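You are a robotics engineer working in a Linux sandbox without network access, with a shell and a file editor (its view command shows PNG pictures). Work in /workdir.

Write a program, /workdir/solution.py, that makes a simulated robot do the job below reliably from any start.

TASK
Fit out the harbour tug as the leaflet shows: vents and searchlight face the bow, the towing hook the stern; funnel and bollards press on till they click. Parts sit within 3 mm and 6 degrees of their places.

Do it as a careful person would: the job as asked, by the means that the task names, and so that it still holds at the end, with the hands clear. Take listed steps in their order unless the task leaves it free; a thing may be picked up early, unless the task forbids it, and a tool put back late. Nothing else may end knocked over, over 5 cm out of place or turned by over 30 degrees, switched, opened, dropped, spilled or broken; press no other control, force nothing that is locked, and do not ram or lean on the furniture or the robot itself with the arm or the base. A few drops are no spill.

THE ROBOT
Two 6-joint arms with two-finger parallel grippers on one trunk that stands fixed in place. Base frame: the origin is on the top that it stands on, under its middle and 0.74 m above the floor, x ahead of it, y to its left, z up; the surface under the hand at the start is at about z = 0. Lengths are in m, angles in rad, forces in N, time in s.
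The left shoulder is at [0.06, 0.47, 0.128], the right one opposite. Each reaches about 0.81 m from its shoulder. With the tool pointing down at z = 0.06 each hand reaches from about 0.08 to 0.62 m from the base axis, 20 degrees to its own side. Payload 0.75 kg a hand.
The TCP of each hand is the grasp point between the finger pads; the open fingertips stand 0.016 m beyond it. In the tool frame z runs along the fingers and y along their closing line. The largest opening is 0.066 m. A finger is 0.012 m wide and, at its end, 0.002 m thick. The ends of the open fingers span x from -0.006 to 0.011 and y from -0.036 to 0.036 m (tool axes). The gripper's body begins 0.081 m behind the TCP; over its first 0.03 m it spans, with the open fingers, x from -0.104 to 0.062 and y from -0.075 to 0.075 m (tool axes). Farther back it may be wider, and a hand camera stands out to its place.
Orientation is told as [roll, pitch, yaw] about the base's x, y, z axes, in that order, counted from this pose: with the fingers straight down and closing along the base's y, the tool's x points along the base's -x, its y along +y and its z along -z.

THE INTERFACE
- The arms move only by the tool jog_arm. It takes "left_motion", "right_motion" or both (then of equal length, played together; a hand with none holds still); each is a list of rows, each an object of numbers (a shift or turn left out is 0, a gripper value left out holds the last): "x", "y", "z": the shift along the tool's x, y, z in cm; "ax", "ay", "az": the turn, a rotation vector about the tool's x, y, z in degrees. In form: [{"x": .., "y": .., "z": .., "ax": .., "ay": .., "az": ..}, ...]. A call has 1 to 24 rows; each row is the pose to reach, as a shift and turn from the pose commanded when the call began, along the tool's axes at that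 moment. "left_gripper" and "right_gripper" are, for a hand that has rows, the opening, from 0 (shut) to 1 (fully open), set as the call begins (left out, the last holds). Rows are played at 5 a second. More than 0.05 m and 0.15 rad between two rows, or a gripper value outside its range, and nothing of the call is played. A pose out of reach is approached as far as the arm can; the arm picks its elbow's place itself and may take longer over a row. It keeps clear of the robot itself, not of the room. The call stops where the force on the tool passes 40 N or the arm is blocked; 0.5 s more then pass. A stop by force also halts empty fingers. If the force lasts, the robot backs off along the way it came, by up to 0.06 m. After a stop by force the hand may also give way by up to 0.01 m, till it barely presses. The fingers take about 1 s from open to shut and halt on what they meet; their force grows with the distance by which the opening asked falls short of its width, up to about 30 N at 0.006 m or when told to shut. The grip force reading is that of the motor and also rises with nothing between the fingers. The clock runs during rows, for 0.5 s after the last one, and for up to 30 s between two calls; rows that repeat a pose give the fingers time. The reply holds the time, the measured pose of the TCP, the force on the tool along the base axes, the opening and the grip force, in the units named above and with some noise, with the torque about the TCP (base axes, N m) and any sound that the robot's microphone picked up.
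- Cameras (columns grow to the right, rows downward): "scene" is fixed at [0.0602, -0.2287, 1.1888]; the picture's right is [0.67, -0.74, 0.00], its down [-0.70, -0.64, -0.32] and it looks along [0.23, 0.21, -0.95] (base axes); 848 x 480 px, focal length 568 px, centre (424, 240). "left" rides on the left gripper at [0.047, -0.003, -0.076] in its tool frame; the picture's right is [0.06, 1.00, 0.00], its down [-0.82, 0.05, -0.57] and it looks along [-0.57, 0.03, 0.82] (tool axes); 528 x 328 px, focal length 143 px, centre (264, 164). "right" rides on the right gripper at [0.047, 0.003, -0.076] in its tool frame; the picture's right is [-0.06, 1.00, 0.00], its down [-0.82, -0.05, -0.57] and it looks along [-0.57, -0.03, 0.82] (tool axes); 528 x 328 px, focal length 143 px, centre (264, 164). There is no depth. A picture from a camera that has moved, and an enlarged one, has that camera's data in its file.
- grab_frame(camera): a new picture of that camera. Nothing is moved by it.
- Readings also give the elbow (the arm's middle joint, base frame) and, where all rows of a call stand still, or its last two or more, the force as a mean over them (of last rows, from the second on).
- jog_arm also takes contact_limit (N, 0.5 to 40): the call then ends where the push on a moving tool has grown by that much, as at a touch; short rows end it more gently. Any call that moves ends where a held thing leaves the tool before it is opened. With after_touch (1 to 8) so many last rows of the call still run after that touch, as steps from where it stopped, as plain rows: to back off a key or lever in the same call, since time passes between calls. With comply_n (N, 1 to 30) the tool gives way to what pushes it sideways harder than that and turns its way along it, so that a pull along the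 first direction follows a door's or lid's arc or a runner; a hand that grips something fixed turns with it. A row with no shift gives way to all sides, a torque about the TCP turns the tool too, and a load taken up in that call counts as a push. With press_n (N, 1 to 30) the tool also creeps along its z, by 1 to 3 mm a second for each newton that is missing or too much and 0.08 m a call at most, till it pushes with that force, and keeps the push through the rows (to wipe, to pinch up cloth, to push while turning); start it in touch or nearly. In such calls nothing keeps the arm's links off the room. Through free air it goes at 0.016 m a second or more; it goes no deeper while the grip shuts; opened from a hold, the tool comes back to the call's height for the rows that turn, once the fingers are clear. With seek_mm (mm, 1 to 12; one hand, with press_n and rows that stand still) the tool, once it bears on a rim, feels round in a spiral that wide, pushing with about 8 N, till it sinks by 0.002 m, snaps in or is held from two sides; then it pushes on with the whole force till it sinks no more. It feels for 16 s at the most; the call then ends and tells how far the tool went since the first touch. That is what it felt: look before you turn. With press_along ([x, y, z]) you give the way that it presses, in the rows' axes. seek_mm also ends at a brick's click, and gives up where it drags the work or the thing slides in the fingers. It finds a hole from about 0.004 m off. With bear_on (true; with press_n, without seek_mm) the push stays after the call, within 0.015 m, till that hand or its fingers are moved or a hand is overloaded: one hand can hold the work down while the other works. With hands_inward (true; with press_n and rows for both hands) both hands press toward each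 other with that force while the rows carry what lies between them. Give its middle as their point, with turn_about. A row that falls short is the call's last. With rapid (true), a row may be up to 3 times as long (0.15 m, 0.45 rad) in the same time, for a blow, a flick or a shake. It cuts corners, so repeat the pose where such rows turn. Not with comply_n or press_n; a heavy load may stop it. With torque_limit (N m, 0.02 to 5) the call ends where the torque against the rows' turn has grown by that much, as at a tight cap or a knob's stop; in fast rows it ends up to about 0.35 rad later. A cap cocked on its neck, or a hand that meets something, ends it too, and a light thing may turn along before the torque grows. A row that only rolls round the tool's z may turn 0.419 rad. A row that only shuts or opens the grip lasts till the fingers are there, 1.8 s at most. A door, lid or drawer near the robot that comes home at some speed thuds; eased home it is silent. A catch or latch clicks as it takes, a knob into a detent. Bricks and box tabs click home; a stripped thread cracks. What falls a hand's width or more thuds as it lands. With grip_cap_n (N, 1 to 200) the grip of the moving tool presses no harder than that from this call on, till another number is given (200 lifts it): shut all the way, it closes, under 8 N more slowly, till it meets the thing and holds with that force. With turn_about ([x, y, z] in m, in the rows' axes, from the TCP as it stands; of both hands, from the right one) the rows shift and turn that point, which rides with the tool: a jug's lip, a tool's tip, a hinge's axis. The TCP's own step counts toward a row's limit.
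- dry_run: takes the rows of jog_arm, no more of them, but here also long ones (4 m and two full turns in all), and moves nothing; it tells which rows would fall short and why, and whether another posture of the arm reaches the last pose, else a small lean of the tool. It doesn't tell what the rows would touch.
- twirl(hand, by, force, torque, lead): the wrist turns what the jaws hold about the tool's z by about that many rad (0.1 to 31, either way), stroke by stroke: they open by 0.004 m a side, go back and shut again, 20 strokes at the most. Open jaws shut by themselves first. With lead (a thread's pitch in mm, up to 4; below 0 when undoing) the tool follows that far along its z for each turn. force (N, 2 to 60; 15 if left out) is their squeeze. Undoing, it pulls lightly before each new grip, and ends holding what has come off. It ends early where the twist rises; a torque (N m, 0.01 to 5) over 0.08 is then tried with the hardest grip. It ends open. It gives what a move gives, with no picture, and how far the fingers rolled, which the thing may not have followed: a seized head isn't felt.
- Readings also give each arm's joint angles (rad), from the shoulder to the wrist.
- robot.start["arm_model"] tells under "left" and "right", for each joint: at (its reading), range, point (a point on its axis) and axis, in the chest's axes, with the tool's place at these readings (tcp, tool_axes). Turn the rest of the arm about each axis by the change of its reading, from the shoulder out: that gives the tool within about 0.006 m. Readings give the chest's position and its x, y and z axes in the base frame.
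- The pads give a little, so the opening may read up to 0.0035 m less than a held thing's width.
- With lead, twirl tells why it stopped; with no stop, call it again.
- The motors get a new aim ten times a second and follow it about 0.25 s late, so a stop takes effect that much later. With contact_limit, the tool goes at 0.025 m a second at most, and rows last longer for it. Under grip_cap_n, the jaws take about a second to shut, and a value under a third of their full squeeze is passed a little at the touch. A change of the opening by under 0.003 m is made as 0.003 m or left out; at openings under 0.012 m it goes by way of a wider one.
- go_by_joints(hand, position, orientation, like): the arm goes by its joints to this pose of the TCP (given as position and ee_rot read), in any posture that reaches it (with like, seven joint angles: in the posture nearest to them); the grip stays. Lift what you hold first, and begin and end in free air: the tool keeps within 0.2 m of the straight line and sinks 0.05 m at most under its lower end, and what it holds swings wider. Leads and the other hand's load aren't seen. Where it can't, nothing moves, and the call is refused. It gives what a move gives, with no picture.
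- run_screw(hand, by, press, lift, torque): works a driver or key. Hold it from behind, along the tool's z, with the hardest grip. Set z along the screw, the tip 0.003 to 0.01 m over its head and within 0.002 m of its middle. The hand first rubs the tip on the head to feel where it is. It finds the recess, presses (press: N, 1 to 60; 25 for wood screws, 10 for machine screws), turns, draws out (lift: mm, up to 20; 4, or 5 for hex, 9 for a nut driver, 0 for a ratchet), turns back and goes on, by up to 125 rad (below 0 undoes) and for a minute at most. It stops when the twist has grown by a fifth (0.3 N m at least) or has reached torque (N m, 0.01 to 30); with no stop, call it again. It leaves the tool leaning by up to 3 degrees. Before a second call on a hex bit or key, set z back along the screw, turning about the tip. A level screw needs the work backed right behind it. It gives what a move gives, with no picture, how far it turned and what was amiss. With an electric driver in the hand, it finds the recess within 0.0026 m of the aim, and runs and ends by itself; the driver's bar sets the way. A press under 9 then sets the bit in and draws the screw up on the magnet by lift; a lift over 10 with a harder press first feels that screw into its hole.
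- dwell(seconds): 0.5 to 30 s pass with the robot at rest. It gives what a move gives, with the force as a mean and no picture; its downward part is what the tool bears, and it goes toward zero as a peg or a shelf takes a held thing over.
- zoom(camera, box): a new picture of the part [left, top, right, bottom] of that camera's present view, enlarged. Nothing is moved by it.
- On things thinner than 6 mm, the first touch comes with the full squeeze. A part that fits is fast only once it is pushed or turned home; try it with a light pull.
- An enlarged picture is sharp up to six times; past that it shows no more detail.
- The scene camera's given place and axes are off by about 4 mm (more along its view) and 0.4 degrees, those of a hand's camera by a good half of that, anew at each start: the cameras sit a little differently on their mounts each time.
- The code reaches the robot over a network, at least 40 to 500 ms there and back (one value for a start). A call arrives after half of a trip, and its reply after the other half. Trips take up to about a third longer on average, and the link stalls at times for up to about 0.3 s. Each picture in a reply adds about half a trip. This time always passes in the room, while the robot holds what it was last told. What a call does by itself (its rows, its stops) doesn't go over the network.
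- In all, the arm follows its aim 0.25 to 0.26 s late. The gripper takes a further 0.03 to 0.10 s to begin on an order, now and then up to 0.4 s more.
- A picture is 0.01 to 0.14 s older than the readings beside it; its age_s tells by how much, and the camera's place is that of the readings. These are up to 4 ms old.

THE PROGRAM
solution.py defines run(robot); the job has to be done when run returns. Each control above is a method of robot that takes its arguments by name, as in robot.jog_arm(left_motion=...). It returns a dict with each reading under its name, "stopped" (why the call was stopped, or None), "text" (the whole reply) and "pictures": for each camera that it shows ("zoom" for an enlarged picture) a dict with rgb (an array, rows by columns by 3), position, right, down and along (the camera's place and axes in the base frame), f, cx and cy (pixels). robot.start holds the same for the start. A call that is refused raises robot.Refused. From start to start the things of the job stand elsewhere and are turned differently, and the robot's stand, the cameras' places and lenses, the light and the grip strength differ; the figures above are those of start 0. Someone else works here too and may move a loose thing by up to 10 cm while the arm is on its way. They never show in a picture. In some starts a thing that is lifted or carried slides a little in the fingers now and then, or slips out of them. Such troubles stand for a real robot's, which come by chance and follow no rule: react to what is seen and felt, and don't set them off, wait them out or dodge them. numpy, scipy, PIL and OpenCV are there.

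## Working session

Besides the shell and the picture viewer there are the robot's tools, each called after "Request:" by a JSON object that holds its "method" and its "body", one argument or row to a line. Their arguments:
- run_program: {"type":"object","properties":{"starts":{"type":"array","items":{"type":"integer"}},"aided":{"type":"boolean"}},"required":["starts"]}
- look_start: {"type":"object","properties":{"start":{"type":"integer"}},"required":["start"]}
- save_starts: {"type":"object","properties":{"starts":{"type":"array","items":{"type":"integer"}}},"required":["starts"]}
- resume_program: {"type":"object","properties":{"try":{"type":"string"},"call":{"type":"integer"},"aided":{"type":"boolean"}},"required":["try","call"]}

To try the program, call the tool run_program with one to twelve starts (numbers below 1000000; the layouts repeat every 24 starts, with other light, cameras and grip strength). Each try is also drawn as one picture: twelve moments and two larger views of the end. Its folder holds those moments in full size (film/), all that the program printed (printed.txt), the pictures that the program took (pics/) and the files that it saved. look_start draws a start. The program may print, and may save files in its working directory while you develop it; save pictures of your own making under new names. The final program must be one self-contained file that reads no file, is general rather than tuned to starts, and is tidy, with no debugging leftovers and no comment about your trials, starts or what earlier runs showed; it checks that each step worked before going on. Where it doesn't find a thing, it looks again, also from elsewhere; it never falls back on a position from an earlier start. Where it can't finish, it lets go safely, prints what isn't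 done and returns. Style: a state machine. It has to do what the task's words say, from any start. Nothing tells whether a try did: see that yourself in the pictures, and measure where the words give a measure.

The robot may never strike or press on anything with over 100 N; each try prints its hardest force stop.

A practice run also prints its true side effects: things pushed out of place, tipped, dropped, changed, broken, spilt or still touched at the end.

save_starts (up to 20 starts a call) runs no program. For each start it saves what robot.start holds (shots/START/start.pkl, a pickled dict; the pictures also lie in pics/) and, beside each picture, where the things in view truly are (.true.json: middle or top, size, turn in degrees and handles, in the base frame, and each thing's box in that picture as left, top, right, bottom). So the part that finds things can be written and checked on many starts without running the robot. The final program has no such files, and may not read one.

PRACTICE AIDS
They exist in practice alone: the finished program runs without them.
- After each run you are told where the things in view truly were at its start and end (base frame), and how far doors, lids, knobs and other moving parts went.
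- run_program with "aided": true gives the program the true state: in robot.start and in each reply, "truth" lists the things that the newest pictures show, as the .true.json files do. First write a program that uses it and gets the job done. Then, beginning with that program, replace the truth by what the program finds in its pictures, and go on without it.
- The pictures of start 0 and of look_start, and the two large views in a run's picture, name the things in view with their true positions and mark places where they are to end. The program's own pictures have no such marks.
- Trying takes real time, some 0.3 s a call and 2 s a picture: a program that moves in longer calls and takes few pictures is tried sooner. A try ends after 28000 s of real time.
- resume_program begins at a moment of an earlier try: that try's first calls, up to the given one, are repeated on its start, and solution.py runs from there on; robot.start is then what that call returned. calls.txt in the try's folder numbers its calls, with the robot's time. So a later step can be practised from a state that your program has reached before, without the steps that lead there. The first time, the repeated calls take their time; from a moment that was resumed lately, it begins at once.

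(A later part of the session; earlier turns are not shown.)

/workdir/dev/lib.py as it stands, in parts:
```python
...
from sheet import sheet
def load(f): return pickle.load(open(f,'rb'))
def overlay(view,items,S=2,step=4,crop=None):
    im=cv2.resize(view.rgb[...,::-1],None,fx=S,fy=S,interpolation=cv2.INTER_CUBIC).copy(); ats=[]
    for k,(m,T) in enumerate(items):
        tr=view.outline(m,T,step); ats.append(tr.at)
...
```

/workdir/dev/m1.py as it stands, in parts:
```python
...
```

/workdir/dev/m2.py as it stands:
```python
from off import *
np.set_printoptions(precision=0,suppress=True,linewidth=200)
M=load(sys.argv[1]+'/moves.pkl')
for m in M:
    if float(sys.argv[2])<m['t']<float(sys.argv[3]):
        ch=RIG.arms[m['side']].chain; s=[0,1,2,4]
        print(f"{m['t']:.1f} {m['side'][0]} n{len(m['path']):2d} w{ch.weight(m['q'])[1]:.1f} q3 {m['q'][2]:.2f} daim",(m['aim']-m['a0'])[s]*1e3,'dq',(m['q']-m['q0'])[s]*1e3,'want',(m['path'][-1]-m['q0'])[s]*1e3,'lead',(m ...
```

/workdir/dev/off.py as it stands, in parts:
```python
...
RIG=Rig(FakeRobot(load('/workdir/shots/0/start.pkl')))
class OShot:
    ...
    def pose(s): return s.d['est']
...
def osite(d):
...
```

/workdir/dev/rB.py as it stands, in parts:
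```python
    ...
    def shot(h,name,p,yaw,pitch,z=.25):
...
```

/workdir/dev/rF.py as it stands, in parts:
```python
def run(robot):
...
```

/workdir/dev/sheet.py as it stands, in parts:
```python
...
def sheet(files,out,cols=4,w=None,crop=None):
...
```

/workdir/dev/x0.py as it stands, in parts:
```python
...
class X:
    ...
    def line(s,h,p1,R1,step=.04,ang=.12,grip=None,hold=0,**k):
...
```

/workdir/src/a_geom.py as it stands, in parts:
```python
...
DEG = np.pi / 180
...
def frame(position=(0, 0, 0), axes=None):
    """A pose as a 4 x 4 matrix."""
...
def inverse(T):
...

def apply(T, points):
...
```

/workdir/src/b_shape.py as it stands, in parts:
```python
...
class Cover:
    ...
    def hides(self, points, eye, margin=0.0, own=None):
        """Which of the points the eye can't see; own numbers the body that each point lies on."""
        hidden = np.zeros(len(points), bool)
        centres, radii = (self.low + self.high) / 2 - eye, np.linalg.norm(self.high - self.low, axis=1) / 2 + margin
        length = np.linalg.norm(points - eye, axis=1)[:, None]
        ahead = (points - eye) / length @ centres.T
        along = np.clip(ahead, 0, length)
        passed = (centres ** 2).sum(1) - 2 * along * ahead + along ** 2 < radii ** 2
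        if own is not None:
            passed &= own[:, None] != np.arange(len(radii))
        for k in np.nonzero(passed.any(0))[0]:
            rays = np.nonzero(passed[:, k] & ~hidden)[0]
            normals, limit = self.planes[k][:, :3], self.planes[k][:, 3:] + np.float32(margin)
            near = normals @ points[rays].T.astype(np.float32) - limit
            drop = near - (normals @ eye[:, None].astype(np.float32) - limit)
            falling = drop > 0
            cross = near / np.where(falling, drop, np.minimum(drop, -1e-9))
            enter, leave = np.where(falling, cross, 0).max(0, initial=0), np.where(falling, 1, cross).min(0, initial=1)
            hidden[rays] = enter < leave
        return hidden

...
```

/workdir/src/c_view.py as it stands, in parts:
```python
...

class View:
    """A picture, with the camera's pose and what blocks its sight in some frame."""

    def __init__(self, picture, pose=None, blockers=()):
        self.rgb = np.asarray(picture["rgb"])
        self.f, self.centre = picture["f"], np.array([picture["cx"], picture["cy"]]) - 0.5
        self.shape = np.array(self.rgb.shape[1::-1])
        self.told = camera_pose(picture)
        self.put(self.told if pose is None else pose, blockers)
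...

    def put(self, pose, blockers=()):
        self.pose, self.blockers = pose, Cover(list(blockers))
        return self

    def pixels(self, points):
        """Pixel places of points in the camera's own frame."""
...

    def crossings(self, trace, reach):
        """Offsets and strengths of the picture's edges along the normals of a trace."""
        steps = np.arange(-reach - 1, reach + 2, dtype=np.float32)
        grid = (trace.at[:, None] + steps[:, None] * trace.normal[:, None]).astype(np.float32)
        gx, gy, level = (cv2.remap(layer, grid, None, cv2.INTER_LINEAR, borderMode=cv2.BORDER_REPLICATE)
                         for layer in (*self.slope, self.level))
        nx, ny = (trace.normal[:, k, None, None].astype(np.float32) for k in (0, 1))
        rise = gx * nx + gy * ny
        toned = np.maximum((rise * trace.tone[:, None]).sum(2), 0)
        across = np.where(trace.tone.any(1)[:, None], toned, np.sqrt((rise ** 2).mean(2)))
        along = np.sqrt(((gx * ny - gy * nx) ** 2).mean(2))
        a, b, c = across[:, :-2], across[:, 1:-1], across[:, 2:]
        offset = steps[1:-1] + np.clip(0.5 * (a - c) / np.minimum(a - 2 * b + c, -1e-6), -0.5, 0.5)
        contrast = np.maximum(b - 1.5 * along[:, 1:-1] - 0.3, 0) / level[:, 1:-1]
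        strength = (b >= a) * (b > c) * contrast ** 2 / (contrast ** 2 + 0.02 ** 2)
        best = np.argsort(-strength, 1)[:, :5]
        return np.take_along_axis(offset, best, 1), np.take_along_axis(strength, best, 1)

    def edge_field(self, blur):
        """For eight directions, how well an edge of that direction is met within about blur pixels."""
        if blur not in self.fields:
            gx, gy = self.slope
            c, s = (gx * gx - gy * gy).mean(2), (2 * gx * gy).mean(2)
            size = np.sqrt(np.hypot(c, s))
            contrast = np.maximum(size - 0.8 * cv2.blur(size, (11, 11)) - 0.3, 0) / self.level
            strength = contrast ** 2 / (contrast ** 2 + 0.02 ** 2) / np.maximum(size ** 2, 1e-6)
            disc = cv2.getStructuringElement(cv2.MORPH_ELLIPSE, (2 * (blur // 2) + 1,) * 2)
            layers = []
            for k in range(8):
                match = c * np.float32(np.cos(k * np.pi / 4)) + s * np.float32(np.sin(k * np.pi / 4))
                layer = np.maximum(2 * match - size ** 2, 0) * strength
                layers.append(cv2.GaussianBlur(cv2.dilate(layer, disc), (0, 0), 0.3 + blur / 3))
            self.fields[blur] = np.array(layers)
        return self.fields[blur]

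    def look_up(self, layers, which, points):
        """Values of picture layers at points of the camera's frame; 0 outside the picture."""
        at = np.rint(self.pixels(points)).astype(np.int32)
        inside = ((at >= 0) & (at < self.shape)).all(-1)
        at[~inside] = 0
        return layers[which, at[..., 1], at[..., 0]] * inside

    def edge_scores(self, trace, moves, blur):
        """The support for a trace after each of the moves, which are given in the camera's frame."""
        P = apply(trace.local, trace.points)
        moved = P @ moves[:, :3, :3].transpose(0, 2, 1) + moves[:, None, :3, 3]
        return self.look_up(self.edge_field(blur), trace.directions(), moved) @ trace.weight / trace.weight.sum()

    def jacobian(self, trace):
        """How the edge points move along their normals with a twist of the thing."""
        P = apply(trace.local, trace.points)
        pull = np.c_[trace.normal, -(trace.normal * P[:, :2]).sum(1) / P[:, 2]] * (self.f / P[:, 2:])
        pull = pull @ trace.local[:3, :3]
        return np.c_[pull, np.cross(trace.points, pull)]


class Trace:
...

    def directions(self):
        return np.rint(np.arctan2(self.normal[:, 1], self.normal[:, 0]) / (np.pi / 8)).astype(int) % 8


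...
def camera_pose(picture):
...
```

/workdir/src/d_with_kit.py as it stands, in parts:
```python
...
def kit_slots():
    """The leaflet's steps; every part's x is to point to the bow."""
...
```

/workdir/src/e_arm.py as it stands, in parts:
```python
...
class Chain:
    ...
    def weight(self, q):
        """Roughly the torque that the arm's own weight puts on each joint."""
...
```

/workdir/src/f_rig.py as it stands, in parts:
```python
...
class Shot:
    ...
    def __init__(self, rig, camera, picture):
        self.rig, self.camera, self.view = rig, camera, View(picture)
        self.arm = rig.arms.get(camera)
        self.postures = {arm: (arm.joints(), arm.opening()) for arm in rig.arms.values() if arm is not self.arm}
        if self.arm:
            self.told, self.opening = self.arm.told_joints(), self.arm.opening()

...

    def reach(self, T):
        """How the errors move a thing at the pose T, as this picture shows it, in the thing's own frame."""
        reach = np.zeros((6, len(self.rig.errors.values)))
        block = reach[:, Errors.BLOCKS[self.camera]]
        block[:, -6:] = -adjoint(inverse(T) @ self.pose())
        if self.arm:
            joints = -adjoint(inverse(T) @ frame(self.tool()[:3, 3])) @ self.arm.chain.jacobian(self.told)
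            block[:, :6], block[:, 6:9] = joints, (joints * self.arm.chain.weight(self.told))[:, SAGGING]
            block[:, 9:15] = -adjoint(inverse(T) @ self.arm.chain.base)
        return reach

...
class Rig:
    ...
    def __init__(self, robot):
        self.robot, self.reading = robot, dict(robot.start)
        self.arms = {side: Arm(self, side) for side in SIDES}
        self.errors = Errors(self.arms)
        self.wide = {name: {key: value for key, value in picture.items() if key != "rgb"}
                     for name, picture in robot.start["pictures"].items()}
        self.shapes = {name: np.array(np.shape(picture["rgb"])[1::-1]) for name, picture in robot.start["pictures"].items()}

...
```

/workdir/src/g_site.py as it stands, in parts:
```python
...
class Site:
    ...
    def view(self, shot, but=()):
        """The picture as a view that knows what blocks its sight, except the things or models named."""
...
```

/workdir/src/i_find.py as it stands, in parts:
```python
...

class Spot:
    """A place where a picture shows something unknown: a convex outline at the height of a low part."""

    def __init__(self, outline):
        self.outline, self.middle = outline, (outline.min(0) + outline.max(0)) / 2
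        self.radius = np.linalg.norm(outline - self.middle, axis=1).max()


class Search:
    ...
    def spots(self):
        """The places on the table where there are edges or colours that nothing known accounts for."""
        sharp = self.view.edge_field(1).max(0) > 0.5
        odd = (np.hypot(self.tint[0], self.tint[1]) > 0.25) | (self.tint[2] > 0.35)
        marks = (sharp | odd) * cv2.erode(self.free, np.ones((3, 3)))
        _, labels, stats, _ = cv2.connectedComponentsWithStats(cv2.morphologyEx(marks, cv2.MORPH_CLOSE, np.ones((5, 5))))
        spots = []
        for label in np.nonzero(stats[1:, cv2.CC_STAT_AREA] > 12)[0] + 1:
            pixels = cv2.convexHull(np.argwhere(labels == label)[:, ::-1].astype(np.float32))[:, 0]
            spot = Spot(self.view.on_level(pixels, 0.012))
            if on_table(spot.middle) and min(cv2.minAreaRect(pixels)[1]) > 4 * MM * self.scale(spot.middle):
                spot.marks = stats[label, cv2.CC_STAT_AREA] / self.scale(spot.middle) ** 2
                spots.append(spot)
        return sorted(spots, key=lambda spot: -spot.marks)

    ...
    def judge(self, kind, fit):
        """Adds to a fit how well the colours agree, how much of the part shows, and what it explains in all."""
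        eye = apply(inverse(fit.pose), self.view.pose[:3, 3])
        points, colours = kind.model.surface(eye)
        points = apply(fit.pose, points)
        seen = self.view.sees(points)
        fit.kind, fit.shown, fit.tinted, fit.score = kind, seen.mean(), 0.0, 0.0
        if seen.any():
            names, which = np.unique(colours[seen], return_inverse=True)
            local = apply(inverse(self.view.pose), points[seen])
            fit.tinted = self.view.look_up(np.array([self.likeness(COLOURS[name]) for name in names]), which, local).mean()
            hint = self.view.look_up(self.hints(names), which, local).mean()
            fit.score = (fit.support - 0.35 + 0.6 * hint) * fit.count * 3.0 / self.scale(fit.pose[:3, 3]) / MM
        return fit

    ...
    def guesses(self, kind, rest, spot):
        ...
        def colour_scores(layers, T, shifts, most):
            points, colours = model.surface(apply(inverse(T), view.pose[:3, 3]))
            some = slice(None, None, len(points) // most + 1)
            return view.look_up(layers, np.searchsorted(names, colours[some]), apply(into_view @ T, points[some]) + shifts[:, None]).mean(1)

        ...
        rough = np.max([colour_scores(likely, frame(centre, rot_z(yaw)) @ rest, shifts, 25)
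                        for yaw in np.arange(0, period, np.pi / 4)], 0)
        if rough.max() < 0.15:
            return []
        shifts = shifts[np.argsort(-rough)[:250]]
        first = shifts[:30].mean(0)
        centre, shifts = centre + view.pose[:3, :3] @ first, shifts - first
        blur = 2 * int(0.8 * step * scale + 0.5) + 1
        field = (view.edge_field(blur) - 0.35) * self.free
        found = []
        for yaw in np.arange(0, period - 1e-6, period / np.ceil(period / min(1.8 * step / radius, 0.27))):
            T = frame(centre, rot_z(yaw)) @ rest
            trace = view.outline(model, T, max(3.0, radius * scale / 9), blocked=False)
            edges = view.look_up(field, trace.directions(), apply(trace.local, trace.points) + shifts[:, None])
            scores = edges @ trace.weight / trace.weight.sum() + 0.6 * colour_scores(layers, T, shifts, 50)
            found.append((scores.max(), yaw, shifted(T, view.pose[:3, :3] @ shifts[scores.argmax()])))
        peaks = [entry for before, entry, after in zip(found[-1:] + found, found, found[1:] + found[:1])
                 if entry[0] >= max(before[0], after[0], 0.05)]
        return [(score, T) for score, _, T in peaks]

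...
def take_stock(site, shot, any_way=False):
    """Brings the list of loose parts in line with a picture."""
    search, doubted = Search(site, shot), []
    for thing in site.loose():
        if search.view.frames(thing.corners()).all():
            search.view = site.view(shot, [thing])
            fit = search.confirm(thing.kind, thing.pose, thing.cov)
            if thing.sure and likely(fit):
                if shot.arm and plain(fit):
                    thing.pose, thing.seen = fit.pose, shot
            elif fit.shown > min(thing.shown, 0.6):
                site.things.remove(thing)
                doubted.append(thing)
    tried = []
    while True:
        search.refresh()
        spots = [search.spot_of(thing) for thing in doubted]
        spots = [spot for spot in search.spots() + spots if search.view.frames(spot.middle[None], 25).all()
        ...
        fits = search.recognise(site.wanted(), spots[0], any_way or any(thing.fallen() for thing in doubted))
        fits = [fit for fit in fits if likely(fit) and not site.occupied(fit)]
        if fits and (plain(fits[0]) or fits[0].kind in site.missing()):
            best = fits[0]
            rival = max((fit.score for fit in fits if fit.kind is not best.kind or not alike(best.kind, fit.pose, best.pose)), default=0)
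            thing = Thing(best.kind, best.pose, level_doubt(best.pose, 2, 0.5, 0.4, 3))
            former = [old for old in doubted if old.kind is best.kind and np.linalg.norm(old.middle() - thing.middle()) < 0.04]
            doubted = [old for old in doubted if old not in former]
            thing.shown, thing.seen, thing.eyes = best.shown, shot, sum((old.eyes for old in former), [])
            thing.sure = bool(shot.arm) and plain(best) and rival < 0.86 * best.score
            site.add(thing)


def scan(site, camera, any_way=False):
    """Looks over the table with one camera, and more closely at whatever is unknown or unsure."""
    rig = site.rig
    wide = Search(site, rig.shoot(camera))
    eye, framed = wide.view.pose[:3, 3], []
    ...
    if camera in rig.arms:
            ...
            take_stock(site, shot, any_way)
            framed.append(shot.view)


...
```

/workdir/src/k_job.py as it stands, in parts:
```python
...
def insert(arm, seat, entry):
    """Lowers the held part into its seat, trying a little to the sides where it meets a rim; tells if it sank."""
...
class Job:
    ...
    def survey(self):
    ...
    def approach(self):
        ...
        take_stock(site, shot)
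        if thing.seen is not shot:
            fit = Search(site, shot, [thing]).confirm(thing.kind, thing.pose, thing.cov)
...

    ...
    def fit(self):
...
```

Request:
{"method": "run_program", "body": {
  "starts": [8]
}}

```text
start 8: the program ran to its end; ended at 240 s after 260 calls; force stops 0; side effects: none; picture: runs/015_start8/film.png
truly, at the start (base frame, m): ballast weight middle [0.078, -0.078, 0.011], turned -67.0 degrees; drive motor middle [0.517, 0.038, 0.014], turned 159.0 degrees; battery pack middle [0.26, -0.082, 0.013], turned -123.0 degrees; radio receiver middle [0.239, -0.001, 0.011], turned -52.0 degrees; engine casing middle [0.395, 0.362, 0.023], turned -102.0 degrees; cowl vent middle [0.224, 0.292, 0.021], turned -137.0 degrees; cowl vent middle [0.477, 0.158, 0.021], turned 157.0 degrees; deckhouse middle [0.49, -0.063, 0.025], turned 17.0 degrees; wheelhouse middle [0.414, -0.364, 0.02], turned 37.0 degrees; wheelhouse roof middle [0.32, -0.336, 0.01], turned 136.0 degrees; tug searchlight middle [0.21, -0.194, 0.013], turned -75.0 degrees; mast middle [0.454, -0.223, 0.065], turned 89.0 degrees; anchor winch middle [0.145, -0.266, 0.015], turned -90.0 degrees; towing post middle [0.145, 0.146, 0.014], turned 61.0 degrees; lifeboat middle [0.481, 0.299, 0.013], turned -106.0 degrees; funnel middle [0.254, 0.166, 0.016], turned 2.0 degrees
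truly, at the end (base frame, m): ballast weight middle [0.078, -0.078, 0.011], turned -67.0 degrees; drive motor middle [0.517, 0.038, 0.014], turned 159.0 degrees; battery pack middle [0.26, -0.082, 0.013], turned -123.0 degrees; radio receiver middle [0.239, -0.001, 0.011], turned -52.0 degrees; engine casing middle [0.395, 0.362, 0.023], turned -102.0 degrees; cowl vent middle [0.224, 0.292, 0.021], turned -137.0 degrees; cowl vent middle [0.477, 0.158, 0.021], turned 157.0 degrees; deckhouse middle [0.49, -0.063, 0.025], turned 17.0 degrees; wheelhouse middle [0.414, -0.364, 0.02], turned 37.0 degrees; wheelhouse roof middle [0.32, -0.336, 0.01], turned 136.0 degrees; tug searchlight middle [0.21, -0.194, 0.013], turned -75.0 degrees; mast middle [0.454, -0.223, 0.065], turned 89.0 degrees; anchor winch middle [0.145, -0.266, 0.015], turned -90.0 degrees; towing post middle [0.145, 0.146, 0.014], turned 61.0 degrees; lifeboat middle [0.481, 0.299, 0.013], turned -106.0 degrees; funnel middle [0.254, 0.166, 0.016], turned 2.0 degrees
time: 237.2
left_position: [0.248, 0.4986, 0.3504]
left_ee_rot: [-0.002, 0.004, 0.0]
left_force: [6.4, 0.3, 5.9]
left_wrist_torque: [0.02, -0.23, 0.01]
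left_grip_width: 0.0661
left_finger_force: 0.0
left_joint angles: [-0.152, -0.463, 0.0, 1.597, 0.002, 2.012, -0.154]
left_elbow: [-0.02, 0.4579, 0.4232]
right_position: [0.3019, -0.1181, 0.2789]
right_ee_rot: [-0.016, 0.019, 0.3]
right_force: [11.1, 14.2, 8.7]
right_wrist_torque: [-0.29, 0.13, 0.01]
right_grip_width: 0.0661
right_finger_force: 0.0
right_joint angles: [0.969, 0.29, 0.0, 1.011, 0.0, 1.866, 0.667]
right_elbow: [0.141, -0.3518, 0.3981]
right joints allow a turn about the tool's z of: [2.269, -3.665]
chest position: [0.0002, -0.0,
time: 238.1
left_position: [0.248, 0.4986, 0.3504]
left_ee_rot: [-0.002, 0.004, 0.0]
left_force: [6.2, 0.5, 6.9]
left_wrist_torque: [0.03, -0.25, 0.02]
left_grip_width: 0.0661
left_finger_force: 0.0
left_joint angles: [-0.152, -0.463, 0.0, 1.597, 0.002, 2.012, -0.154]
left_elbow: [-0.02, 0.4579, 0.4232]
right_position: [0.3016, -0.1174, 0.2775]
right_ee_rot: [-0.016, 0.019, 0.302]
right_force: [11.2, 15.1, 8.6]
right_wrist_torque: [-0.33, 0.12, 0.01]
right_grip_width: 0.0661
right_finger_force: 0.0
right_joint angles: [0.97, 0.29, 0.0, 1.016, 0.0, 1.861, 0.668]
right_elbow: [0.141, -0.3518, 0.3981]
right joints allow a turn about the tool's z of: [2.269, -3.665]
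chest position: [0.0002, -0.0
```

```bash
cd /workdir && cat > dev/q2.py <<'E'
from off import *
np.set_printoptions(precision=1,suppress=True,linewidth=200)
R=load('runs/015_start8/id.pkl'); ch=RIG.arms['right'].motors
W,H=480,300; ims=[]
for tag in dict.fromkeys(r['tag'] for r in R):
    if tag=='reset': continue
    D=[r for r in R if r['tag']==tag]; E=np.array([r['pose'][:3,3]-r['aim'][:3,3] for r in D])*1e3
    A=np.array([Rotation.from_matrix(r['pose'][:3,:3]@r['aim'][:3,:3].T).as_rotvec() for r in D])/DEG
    print(tag,'sd',E.std(0),'diff sd',np.diff(E,axis=0).std(0),'rot',A.std(0)*10,'dt',np.diff([r['t'] for r in D]).mean().round(2))
    im=np.full((H,W,3),255,np.uint8)
    for l in range(-20,11,5): cv2.line(im,(0,100-l*9),(W,100-l*9),(200,200,200)); cv2.putText(im,str(l),(0,100-l*9),0,.4,(0,0,0))
    for j,c in enumerate([(0,0,255),(0,160,0),(255,0,0)]):
        P=np.int32(np.c_[30+np.arange(len(E))*11,100-E[:,j]*9]); cv2.polylines(im,[P],False,c)
        for p in P: cv2.circle(im,tuple(map(int,p)),2,c,-1)
    cv2.putText(im,tag,(200,20),0,.5,(0,0,0)); ims.append(im)
sheet(ims,'t1.png',3)
E
python3 dev/q2.py
```

```text
still sd [0. 0. 0.] diff sd [0. 0. 0.] rot [0. 0. 0.] dt 0.83
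0.05mm sd [0.2 0.2 0.3] diff sd [0. 0. 0.] rot [0. 0. 0.] dt 0.85
0.3mm sd [0.3 0.7 0.5] diff sd [0.3 0.3 0.5] rot [0.5 0.4 0.3] dt 0.84
1mm sd [0.3 0.6 0.6] diff sd [0.4 0.5 0.5] rot [0.3 0.5 0.2] dt 0.85
3mm sd [1.1 0.9 1.5] diff sd [0.5 0.4 0.5] rot [0.8 0.6 0.5] dt 0.84
3mm x3rows sd [0.8 0.6 1.2] diff sd [0.6 0.5 0.6] rot [0.7 0.7 0.4] dt 1.24
3mm limit sd [1.  0.7 0.8] diff sd [0.5 0.6 0.6] rot [0.6 0.7 0.6] dt 0.85
roll sd [0.4 0.4 0.4] diff sd [0.5 0.4 0.3] rot [0.9 1.4 1.9] dt 0.86
press sd [0.5 0.9 4.3] diff sd [0.3 0.7 0.5] rot [0.9 1.7 0.9] dt 1.2
```

View /workdir/t1.png

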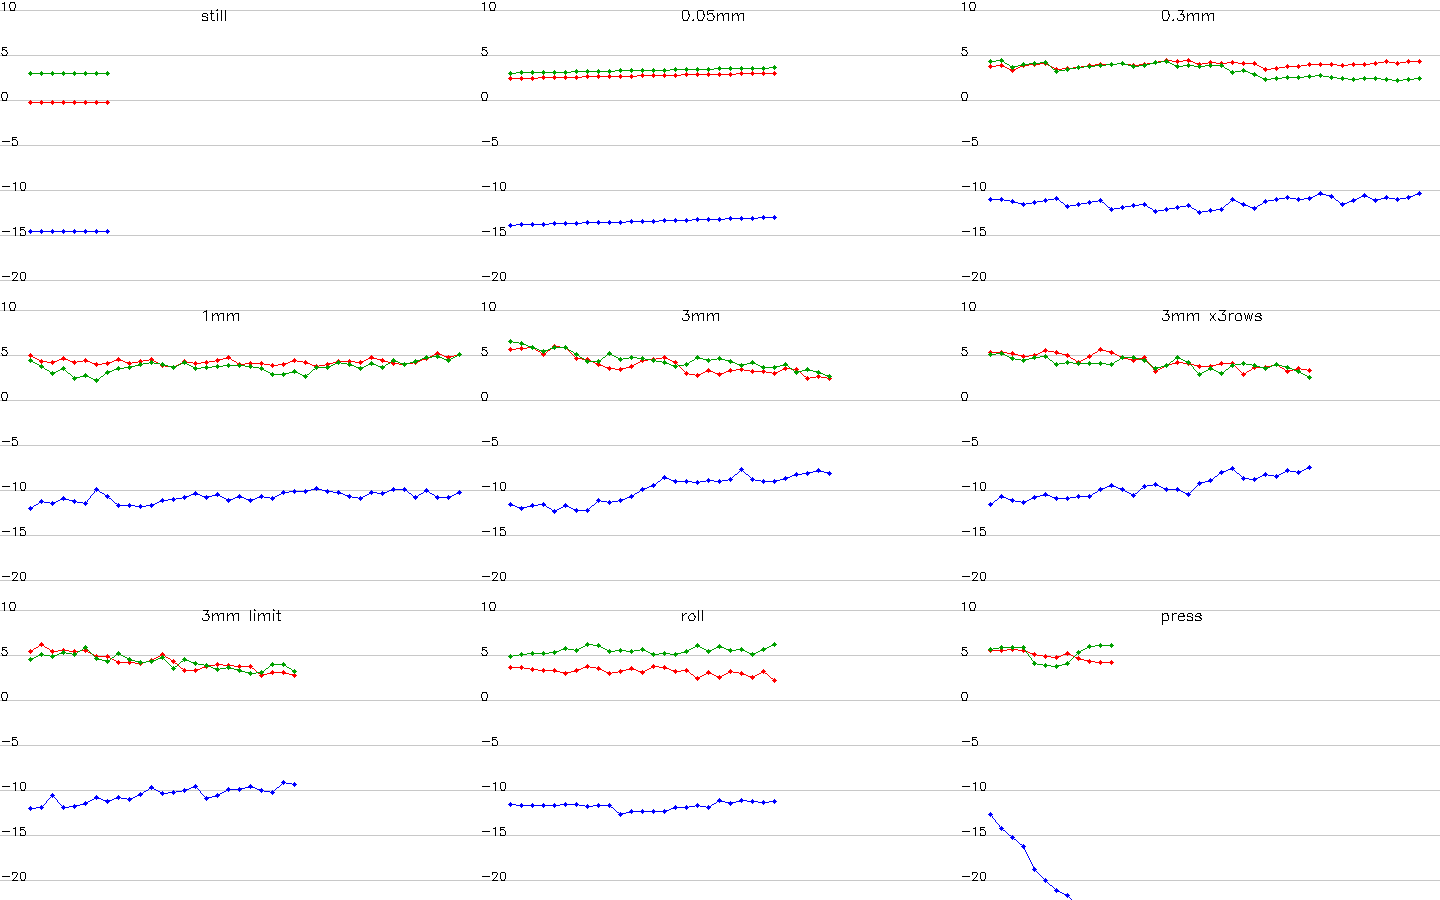

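```bash
cd /workdir && python3 dev/m2.py runs/014_start8 182 235; python3 dev/m1.py runs/014_start8
```

```text
182.6 l n95 w9.2 q3 0.78 daim [ 978. 1296. -783. -750.] dq [ 973. 1313. -820. -727.] want [ 972. 1287. -789. -741.] lead [  1. -25.  33. -18.] 
183.7 l n 1 w9.2 q3 0.79 daim [ -8. -32.   5.  -0.] dq [-6. -1.  8. -4.] want [ -4. -27.  36. -15.] lead [ -1. -56.  29. -14.] 
186.8 l n 3 w9.2 q3 0.86 daim [  4.  21.  71. -92.] dq [  0.   5.  70. -85.] want [   3.   -5.   98. -101.] lead [  4. -40.  29. -19.] 
188.0 l n 2 w9.2 q3 0.89 daim [ -0.  41.  20. -31.] dq [ -0.  21.  34. -43.] want [  3.   1.  47. -47.] lead [  5. -20.  16.  -7.] 
189.1 l n 1 w9.2 q3 0.91 daim [ -0. -30.   0.  -0.] dq [ 4. -2. 12. -4.] want [  3. -20.  14.  -3.] lead [  1. -48.   4.  -3.] 
190.0 l n 1 w9.2 q3 0.92 daim [-3.  0.  0.  5.] dq [ 1. -9. 12. -1.] want [ -1. -18.   2.   1.] lead [ -3. -39.  -8.   2.] 
193.1 l n 3 w9.2 q3 0.85 daim [  0. -27. -61.  68.] dq [ -0. -14. -62.  68.] want [ -0. -30. -53.  62.] lead [ -2. -52.  -4.  -3.] 
197.1 l n29 w8.7 q3 0.84 daim [179. -94.  -5. 557.] dq [ 175. -107.  -11.  551.] want [ 175. -112.  -12.  552.] lead [  2. -39.   1.   3.] 
198.7 l n 2 w8.7 q3 0.91 daim [ -2.   2.  67. -89.] dq [ -0.   1.  69. -83.] want [  0.  -3.  66. -83.] lead [ -0. -38.  -1.  -3.] 
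199.6 l n 1 w8.6 q3 0.91 daim [ -0.   0. -12.   3.] dq [-1. -2. -1.  1.] want [ 0. -3. -3. -0.] lead [  1. -36. -12.  -1.] 
201.1 l n 2 w8.6 q3 0.93 daim [  1.  41.  30. -20.] dq [  2.   0.  18. -20.] want [  1.   1.  12. -17.] lead [-0.  5.  0. -1.] push
202.3 l n 2 w8.6 q3 0.93 daim [-0. -1.  2. -1.] dq [ 1.  0. -0.  1.] want [ 0. -0. -1.  0.] lead [-1.  3.  3. -4.] push
205.2 l n 4 w8.8 q3 0.70 daim [   7.   45. -251.  181.] dq [   7.   57. -225.  182.] want [  11.   50. -238.  188.] lead [  6.  -6. -23.   9.] 
210.4 l n29 w9.1 q3 0.80 daim [ 549.   22.  129. -326.] dq [ 554.   20.  112. -318.] want [ 550.   13.  115. -320.] lead [-3. -9.  5. -6.] 
211.6 l n 1 w9.1 q3 0.79 daim [ -2.  11. -28.  20.] dq [ -2.  15. -17.  17.] want [ -2.   5. -12.  12.] lead [ -3. -13.  -5.  -2.] 
214.9 l n 3 w9.1 q3 0.88 daim [   5.   16.   93. -103.] dq [   4.    2.  107. -117.] want [   2.    0.   98. -110.] lead [-0. -5. -7.  3.] 
215.9 l n 1 w9.2 q3 0.89 daim [ -4.   9.  23. -32.] dq [  0.  17.   7. -21.] want [ -2.   8.  13. -25.] lead [ -5. -13.   9.  -8.] 
216.9 l n 1 w9.1 q3 0.90 daim [  0. -33.   1.  -0.] dq [-1. -5.  8. -3.] want [-2. -9.  7. -4.] lead [ -4. -41.   1.  -5.] 
217.8 l n 1 w9.1 q3 0.90 daim [  0.  -0. -12.   1.] dq [  0. -10.   7.  -8.] want [-1. -4. -1. -1.] lead [ -4. -31. -18.   5.] 
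221.1 l n 3 w9.1 q3 0.87 daim [  4. -19. -48.  72.] dq [  3. -10. -37.  63.] want [  2. -14. -56.  74.] lead [  0. -41. -28.  15.] 
224.0 l n31 w8.6 q3 0.89 daim [-576. -150.   56.   85.] dq [-578. -140.   21.  104.] want [-573. -155.   25.  103.] lead [  2. -50.   7.  -4.] 
226.0 l n 2 w8.7 q3 0.91 daim [  8.  68.  14. -21.] dq [  7.  25.  22. -21.] want [  8.  21.  17. -22.] lead [ 2. -7. -1. -4.] 
227.2 l n 1 w8.7 q3 0.91 daim [ -1. -34. -12.   2.] dq [-2. -1.  1.  0.] want [ 1. -4. -5. -1.] lead [  3. -39. -14.  -3.] 
228.1 l n 1 w8.7 q3 0.91 daim [ 1.  0.  0. -1.] dq [ 1. -0. -0. -3.] want [ 2. -3. -5. -1.] lead [  3. -39. -14.  -1.] 
229.3 l n 2 w8.7 q3 0.93 daim [ -0.  20.  32. -17.] dq [  3.  -5.  22. -26.] want [  1.  -1.  10. -14.] lead [  0. -15.  -5.   8.] push
230.6 l n 2 w8.7 q3 0.94 daim [-1. 16.  8. -5.] dq [-0. -2.  4. -3.] want [ 0. -0. -1.  1.] lead [-0.  4. -1.  6.] push
233.8 l n 4 w8.7 q3 0.80 daim [  -0.   -5. -143.  143.] dq [   1.   -1. -136.  147.] want [  -0.   -6. -140.  145.] lead [ -1.  -9. -13.   1.] 
```

View /workdir/t1.png

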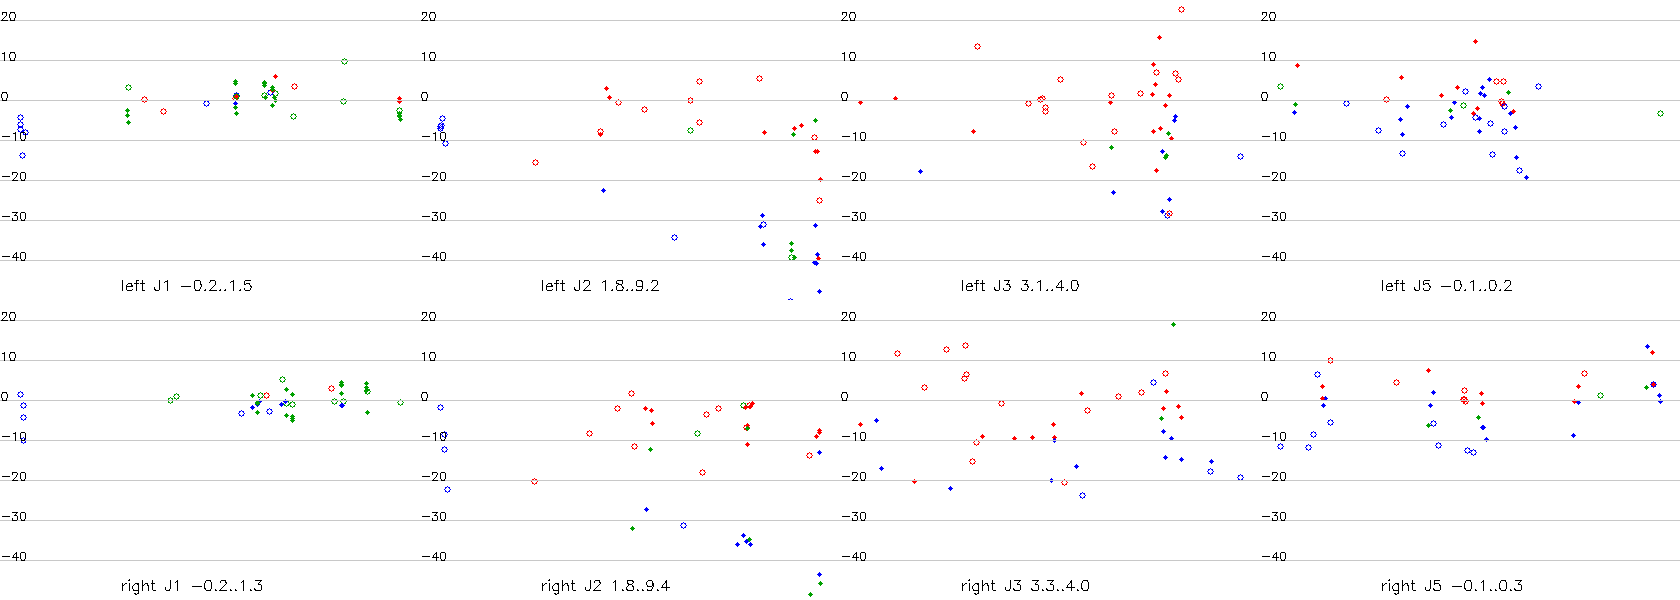

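```bash
cd /workdir && python3 - <<'E'
import re
p='src/c_view.py'; s=open(p).read()
old=s[s.index('class View:'):s.index('    def put(self, pose')]
new='''class Camera:
    """The geometry of a picture: the camera's pose, and what blocks its sight, in some frame."""

    def __init__(self, picture, pose=None, blockers=()):
        self.f, self.centre = picture["f"], np.array([picture["cx"], picture["cy"]]) - 0.5
        self.shape = np.array(np.shape(picture["rgb"])[1::-1])
        self.told = camera_pose(picture)
        self.put(self.told if pose is None else pose, blockers)

'''
s=s.replace(old,new)
s=s.replace('''    def crossings(self, trace, reach):''','''
class View(Camera):
    """A picture, with the edges in it."""

    def __init__(self, picture, pose=None, blockers=()):
        super().__init__(picture, pose, blockers)
        self.rgb, self.fields = np.asarray(picture["rgb"]), {}
        self.image = cv2.GaussianBlur(self.rgb.astype(np.float32), (0, 0), 0.8)
        self.slope = [cv2.Sobel(self.image, cv2.CV_32F, dx, 1 - dx, scale=1 / 8) for dx in (1, 0)]
        self.level = cv2.GaussianBlur(self.image.mean(2), (0, 0), 2.5) + 25

    def crossings(self, trace, reach):''')
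open(p,'w').write(s)
E
cat > dev/p2.py <<'E'
from off import *
import cProfile,pstats,resource
fs=sorted(glob.glob('runs/014_start8/d/0[12]*survey.pkl'))[1:]
site=osite(load(fs[0]))
def go():
    for f in fs:
        t=time.time(); take_stock(site,OShot(f)); print(f[-14:],round(time.time()-t,1),len(site.things),resource.getrusage(0).ru_maxrss//1000)
cProfile.run('go()','/tmp/p.prof'); pstats.Stats('/tmp/p.prof').sort_stats('cumtime').print_stats(28)
E
python3 dev/p2.py | cut -c1-150
```

```text
Traceback (most recent call last):
  File "/workdir/dev/p2.py", line 8, in <module>
    cProfile.run('go()','/tmp/p.prof'); pstats.Stats('/tmp/p.prof').sort_stats('cumtime').print_stats(28)
    ~~~~~~~~~~~~^^^^^^^^^^^^^^^^^^^^^^
  File "<string>", line 1, in <module>
  File "/workdir/dev/p2.py", line 7, in go
    t=time.time(); take_stock(site,OShot(f)); print(f[-14:],round(time.time()-t,1),len(site.things),resource.getrusage(0).ru_maxrss//1000)
                                   ~~~~~^^^
  File "/workdir/dev/off.py", line 11, in __init__
    s.d=d=load(f) if isinstance(f,str) else f; s.name=f; s.camera=d['cam']; s.view=View(d); s.arm=RIG.arms.get(s.camera); s.opening=d['opening']
                                                                                   ~~~~^^^
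  File "<string>", line 365, in __init__
numpy.exceptions.AxisError: axis 2 is out of bounds for array of dimension 2
```

```bash
cd /workdir && python3 - <<'E'
p='dev/lib.py'; s=open(p).read()
s=s.replace("def load(f): return pickle.load(open(f,'rb'))","""def load(f):
    d=pickle.load(open(f,'rb'))
    if isinstance(d,dict) and 'rgb' in d and np.ndim(d['rgb'])<3: d['rgb']=cv2.imdecode(d['rgb'],1)
    return d""")
open(p,'w').write(s)
E
python3 dev/p2.py | cut -c1-150
```

```text
014_survey.pkl 2.5 2 412
015_survey.pkl 5.0 5 564
016_survey.pkl 2.9 5 564
017_survey.pkl 4.4 8 675
018_survey.pkl 2.9 11 829
019_survey.pkl 1.8 11 916
020_survey.pkl 3.1 14 1067
021_survey.pkl 3.4 16 1199
022_survey.pkl 2.3 16 1301
023_survey.pkl 2.6 18 1429
024_survey.pkl 0.5 19 1460
025_survey.pkl 3.8 19 1596
026_survey.pkl 2.8 19 1689
027_survey.pkl 1.5 19 1764
028_survey.pkl 0.8 19 1764
Sun Jan  3 12:01:28 2027    /tmp/p.prof

         6527335 function calls (6512518 primitive calls) in 40.031 seconds

   Ordered by: cumulative time
   List reduced from 358 to 28 due to restriction <28>

   ncalls  tottime  percall  cumtime  percall filename:lineno(function)
        1    0.000    0.000   40.031   40.031 {built-in method builtins.exec}
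        1    0.000    0.000   40.031   40.031 <string>:1(<module>)
        1    0.003    0.003   40.031   40.031 /workdir/dev/p2.py:5(go)
       15    0.005    0.000   39.838    2.656 <string>:1657(take_stock)
       39    0.013    0.000   34.175    0.876 <string>:1633(recognise)
      624    2.765    0.004   29.675    0.048 <string>:1592(guesses)
    15117    6.156    0.000   14.726    0.001 <string>:402(look_up)
     9030    1.514    0.000   11.563    0.001 <string>:1606(colour_scores)
   401065    7.004    0.000    7.004    0.000 {method 'reduce' of 'numpy.ufunc' objects}
    18055    4.600    0.000    6.334    0.000 <string>:207(hides)
      518    0.933    0.002    5.584    0.011 <string>:385(edge_field)
      215    0.002    0.000    4.822    0.022 <string>:1588(confirm)
      215    0.008    0.000    4.517    0.021 <string>:505(locate)
    32430    4.409    0.000    4.409    0.000 <string>:320(pixels)
     6984    0.146    0.000    4.249    0.001 <string>:346(outline)
    19954    0.017    0.000    4.235    0.000 {method 'all' of 'numpy.ndarray' objects}
       69    0.076    0.001    3.837    0.056 <string>:1528(refresh)
     6984    0.098    0.000    3.239    0.000 <string>:290(outline)
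      428    0.248    0.001    2.608    0.006 <string>:448(refine)
     9245    0.321    0.000    2.328    0.000 <string>:297(surface)
      215    0.060    0.000    1.877    0.009 <string>:476(guesses)
    14820    0.017    0.000    1.810    0.000 {method 'mean' of 'numpy.ndarray' objects}
      848    1.789    0.002    1.789    0.002 {dilate}
      878    1.489    0.002    1.489    0.002 {GaussianBlur}
      215    0.187    0.001    1.489    0.007 <string>:409(edge_scores)
```

```bash
cd /workdir && python3 - <<'E'
p='src/c_view.py'; s=open(p).read()
old=s[s.index('    def look_up(self, layers, which, points):'):s.index('    def jacobian(self, trace):')]
new='''    def look_up(self, layers, which, points):
        """Values of picture layers at points (x, y, z) of the camera's frame; 0 outside the picture."""
        x, y, z = points
        scale = np.float32(self.f) / np.maximum(z, 1e-3)
        column, row = ((flat * scale + np.float32(middle + 0.5)).astype(np.int32) for flat, middle in zip((x, y), self.centre))
        width, height = map(int, self.shape)
        inside = (column >= 0) & (column < width) & (row >= 0) & (row < height)
        return layers.take(np.int32(which) * (width * height) + row * width + column, mode="clip") * inside

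    def edge_scores(self, trace, moves, blur):
        """The support for a trace after each of the moves, which are given in the camera's frame."""
        points = np.float32(np.c_[apply(trace.local, trace.points), np.ones(len(trace.at))].T)
        moved = np.float32(moves[:, :3].swapaxes(0, 1)) @ points
        return self.look_up(self.edge_field(blur), trace.directions(), moved) @ trace.weight / trace.weight.sum()

'''
s=s.replace(old,new)
open(p,'w').write(s)
p='src/i_find.py'; s=open(p).read()
s=s.replace('''            local = apply(inverse(self.view.pose), points[seen])
''','''            local = apply(inverse(self.view.pose), points[seen]).T
''')
s=s.replace('''            return view.look_up(layers, np.searchsorted(names, colours[some]), apply(into_view @ T, points[some]) + shifts[:, None]).mean(1)''',
'''            return view.look_up(layers, np.searchsorted(names, colours[some]), swept(apply(into_view @ T, points[some]), shifts)).mean(1)''')
s=s.replace('''trace.directions(), apply(trace.local, trace.points) + shifts[:, None])''','''trace.directions(), swept(apply(trace.local, trace.points), shifts))''')
s=s.replace('''class Spot:''','''def swept(points, shifts):
    """The x, y and z of the points after each of the shifts."""
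    return np.float32(points.T.copy())[:, None] + np.float32(shifts.T.copy())[:, :, None]


class Spot:''')
s=s.replace("thing.pose, thing.seen = fit.pose, shot","thing.pose, thing.seen = fit.pose, shot.number").replace("best.shown, shot, sum(","best.shown, shot.number, sum(")
s=s.replace("framed.append(shot.view)","framed.append(shot.sight())")
open(p,'w').write(s)
p='src/f_rig.py'; s=open(p).read()
s=s.replace('''        self.rig, self.camera, self.view = rig, camera, View(picture)
''','''        self.rig, self.camera, self.picture, self.view = rig, camera, picture, View(picture)
        self.number = rig.shots = rig.shots + 1
''')
s=s.replace('''    def reach(self, T):
        """How the errors''','''    def sight(self):
        return Camera(self.picture, self.pose())

    def reach(self, T):
        """How the errors''')
s=s.replace("self.robot, self.reading = robot, dict(robot.start)","self.robot, self.reading, self.shots = robot, dict(robot.start), 0")
open(p,'w').write(s)
p='src/k_job.py'; s=open(p).read()
s=s.replace("if thing.seen is not shot:","if thing.seen != shot.number:")
open(p,'w').write(s)
p='dev/off.py'; s=open(p).read()
s=s.replace("s.name=f; s.camera","s.name=f; s.number=RIG.shots=RIG.shots+1; s.camera")
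open(p,'w').write(s)
E
python3 dev/p2.py | cut -c1-150 | head -42
```

```text
014_survey.pkl 1.5 2 402
015_survey.pkl 2.8 5 429
016_survey.pkl 1.5 5 429
017_survey.pkl 2.3 8 429
018_survey.pkl 1.7 11 437
019_survey.pkl 1.1 11 437
020_survey.pkl 1.9 14 437
021_survey.pkl 2.0 16 445
022_survey.pkl 1.3 16 445
023_survey.pkl 1.6 18 445
024_survey.pkl 0.4 19 445
025_survey.pkl 2.4 19 445
026_survey.pkl 1.7 19 445
027_survey.pkl 1.1 19 445
028_survey.pkl 0.6 19 445
Sun Jan  3 12:02:08 2027    /tmp/p.prof

         6591674 function calls (6576857 primitive calls) in 24.094 seconds

   Ordered by: cumulative time
   List reduced from 361 to 28 due to restriction <28>

   ncalls  tottime  percall  cumtime  percall filename:lineno(function)
        1    0.000    0.000   24.094   24.094 {built-in method builtins.exec}
        1    0.000    0.000   24.094   24.094 <string>:1(<module>)
        1    0.029    0.029   24.094   24.094 /workdir/dev/p2.py:5(go)
       15    0.004    0.000   23.877    1.592 <string>:1668(take_stock)
       39    0.011    0.000   18.446    0.473 <string>:1644(recognise)
      624    1.426    0.002   14.914    0.024 <string>:1603(guesses)
    18055    4.207    0.000    5.832    0.000 <string>:207(hides)
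      518    0.997    0.002    5.660    0.011 <string>:385(edge_field)
     6984    0.127    0.000    3.973    0.001 <string>:346(outline)
     9030    0.073    0.000    3.898    0.000 <string>:1617(colour_scores)
      215    0.002    0.000    3.877    0.018 <string>:1599(confirm)
      215    0.006    0.000    3.557    0.017 <string>:507(locate)
       69    0.083    0.001    3.552    0.051 <string>:1539(refresh)
     6984    0.090    0.000    3.010    0.000 <string>:290(outline)
   385948    2.784    0.000    2.784    0.000 {method 'reduce' of 'numpy.ufunc' objects}
      428    0.240    0.001    2.519    0.006 <string>:450(refine)
    15117    0.824    0.000    2.157    0.000 <string>:402(look_up)
     9245    0.279    0.000    2.124    0.000 <string>:297(surface)
      848    1.794    0.002    1.794    0.002 {dilate}
```

```bash
cd /workdir && python3 - <<'E'
p='src/c_view.py'; s=open(p).read()
old=s[s.index('    def edge_field(self, blur):'):s.index('    def look_up(')]
new='''    def edge_field(self, blur):
        """For eight directions, how well (in per cent) an edge of that direction is met within about blur pixels."""
        if not self.fields:
            gx, gy = self.slope
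            thirds = np.full(3, 1 / 3, np.float32)
            c, s = (gx * gx - gy * gy) @ thirds, (2 * gx * gy) @ thirds
            size = np.sqrt(np.hypot(c, s))
            contrast = np.maximum(size - 0.8 * cv2.blur(size, (11, 11)) - 0.3, 0) / self.level
            strength = 100 * contrast ** 2 / (contrast ** 2 + 0.02 ** 2) / np.maximum(size ** 2, 1e-6)
            turns = np.arange(8, dtype=np.float32) * np.float32(np.pi / 4)
            self.fields[0] = [np.uint8(np.maximum(2 * (c * np.cos(a) + s * np.sin(a)) - size ** 2, 0) * strength + 0.5)
                              for a in turns]
        if blur not in self.fields:
            disc = cv2.getStructuringElement(cv2.MORPH_ELLIPSE, (2 * (blur // 2) + 1,) * 2)
            self.fields[blur] = np.int8([cv2.GaussianBlur(cv2.dilate(layer, disc), (0, 0), 0.3 + blur / 3)
                                         for layer in self.fields[0]])
        return self.fields[blur]

'''
s=s.replace(old,new)
s=s.replace("moved) @ trace.weight / trace.weight.sum()","moved) @ trace.shares() / 100")
s=s.replace('''    def directions(self):''','''    def shares(self):
        return np.float32(self.weight / self.weight.sum())

    def directions(self):''')
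s=s.replace("cv2.GaussianBlur(self.image.mean(2), (0, 0), 2.5) + 25","cv2.GaussianBlur(self.image @ np.full(3, 1 / 3, np.float32), (0, 0), 2.5) + 25")
open(p,'w').write(s)
p='src/i_find.py'; s=open(p).read()
s=s.replace("edge_field(1).max(0) > 0.5","edge_field(1).max(0) > 50")
s=s.replace("field = (view.edge_field(blur) - 0.35) * self.free","field = (view.edge_field(blur) - 35) * (self.free > 0)")
s=s.replace("edges @ trace.weight / trace.weight.sum() + 0.6","edges @ trace.shares() / 100 + 0.6")
open(p,'w').write(s)
E
python3 dev/p2.py | cut -c1-150 | head -42; python3 -c "
import resource,sys; sys.path.insert(0,'dev')
from lib import *
print(resource.getrusage(0).ru_maxrss//1000); k=kit_slots(); print(resource.getrusage(0).ru_maxrss//1000)"
```

```text
014_survey.pkl 1.1 2 303
015_survey.pkl 2.3 5 318
016_survey.pkl 1.4 5 318
017_survey.pkl 1.8 8 327
018_survey.pkl 1.4 11 327
019_survey.pkl 0.8 11 327
020_survey.pkl 1.6 14 340
021_survey.pkl 1.6 16 348
022_survey.pkl 0.8 16 348
023_survey.pkl 1.3 18 348
024_survey.pkl 0.3 19 348
025_survey.pkl 1.7 19 348
026_survey.pkl 1.4 19 348
027_survey.pkl 0.9 19 348
028_survey.pkl 0.5 19 348
Sun Jan  3 12:02:46 2027    /tmp/p.prof

         6588692 function calls (6573875 primitive calls) in 18.840 seconds

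   Ordered by: cumulative time
   List reduced from 362 to 28 due to restriction <28>

   ncalls  tottime  percall  cumtime  percall filename:lineno(function)
        1    0.000    0.000   18.840   18.840 {built-in method builtins.exec}
        1    0.000    0.000   18.840   18.840 <string>:1(<module>)
        1    0.009    0.009   18.840   18.840 /workdir/dev/p2.py:5(go)
       15    0.004    0.000   18.730    1.249 <string>:1672(take_stock)
       39    0.011    0.000   14.058    0.360 <string>:1648(recognise)
      624    0.929    0.001   10.777    0.017 <string>:1607(guesses)
    18043    4.028    0.000    5.528    0.000 <string>:207(hides)
     6978    0.125    0.000    3.889    0.001 <string>:346(outline)
     9030    0.071    0.000    3.837    0.000 <string>:1621(colour_scores)
      215    0.002    0.000    3.478    0.016 <string>:1603(confirm)
       69    0.089    0.001    3.301    0.048 <string>:1543(refresh)
      215    0.006    0.000    3.160    0.015 <string>:511(locate)
     6978    0.087    0.000    2.936    0.000 <string>:290(outline)
      426    0.242    0.001    2.481    0.006 <string>:454(refine)
     9245    0.266    0.000    2.085    0.000 <string>:297(surface)
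    15117    0.778    0.000    1.927    0.000 <string>:403(look_up)
      518    0.156    0.000    1.744    0.003 <string>:385(edge_field)
   385524    1.499    0.000    1.499    0.000 {method 'reduce' of 'numpy.ufunc' objects}
      878    1.101    0.001    1.101    0.001 {GaussianBlur}
92
93
```

```bash
cd /workdir && python3 - <<'E'
p='src/b_shape.py'; s=open(p).read()
old=s[s.index('        hidden = np.zeros(len(points), bool)'):s.index('        if own is not None:')]
new='''        hidden, sights = np.zeros(len(points), bool), np.float32(points - eye)
        centres, radii = (self.low + self.high) / 2 - eye, np.linalg.norm(self.high - self.low, axis=1) / 2 + margin
        grazing = np.sqrt(np.maximum((centres ** 2).sum(1) - radii ** 2, 0)) - (np.linalg.norm(centres, axis=1) < radii)
        passed = np.float32(centres) @ (sights / np.linalg.norm(sights, axis=1)[:, None]).T > np.float32(grazing)[:, None]
'''
s=s.replace(old,new)
s=s.replace("passed &= own[:, None] != np.arange(len(radii))","passed &= own != np.arange(len(radii))[:, None]")
s=s.replace("np.nonzero(passed.any(0))[0]:\n            rays = np.nonzero(passed[:, k] & ~hidden)[0]","np.nonzero(passed.any(1))[0]:\n            rays = np.nonzero(passed[k] & ~hidden)[0]")
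open(p,'w').write(s)
E
python3 dev/p2.py | cut -c1-150 | head -36
```

```text
014_survey.pkl 0.9 2 220
015_survey.pkl 2.1 5 228
016_survey.pkl 1.2 5 228
017_survey.pkl 1.6 8 228
018_survey.pkl 1.2 11 228
019_survey.pkl 0.7 11 228
020_survey.pkl 1.3 14 228
021_survey.pkl 1.3 16 231
022_survey.pkl 0.7 16 231
023_survey.pkl 1.0 18 231
024_survey.pkl 0.2 19 231
025_survey.pkl 1.5 19 231
026_survey.pkl 1.2 19 231
027_survey.pkl 0.7 19 231
028_survey.pkl 0.4 19 231
Sun Jan  3 12:03:16 2027    /tmp/p.prof

         6647866 function calls (6633049 primitive calls) in 15.946 seconds

   Ordered by: cumulative time
   List reduced from 362 to 28 due to restriction <28>

   ncalls  tottime  percall  cumtime  percall filename:lineno(function)
        1    0.000    0.000   15.946   15.946 {built-in method builtins.exec}
        1    0.000    0.000   15.946   15.946 <string>:1(<module>)
        1    0.020    0.020   15.946   15.946 /workdir/dev/p2.py:5(go)
       15    0.004    0.000   15.823    1.055 <string>:1670(take_stock)
       39    0.009    0.000   13.314    0.341 <string>:1646(recognise)
      624    0.910    0.001   10.315    0.017 <string>:1605(guesses)
     6978    0.118    0.000    3.679    0.001 <string>:344(outline)
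     9030    0.066    0.000    3.650    0.000 <string>:1619(colour_scores)
    18043    2.349    0.000    3.282    0.000 <string>:207(hides)
      215    0.002    0.000    3.180    0.015 <string>:1601(confirm)
      215    0.005    0.000    2.901    0.013 <string>:509(locate)
     6978    0.082    0.000    2.829    0.000 <string>:288(outline)
      426    0.232    0.001    2.271    0.005 <string>:452(refine)
```

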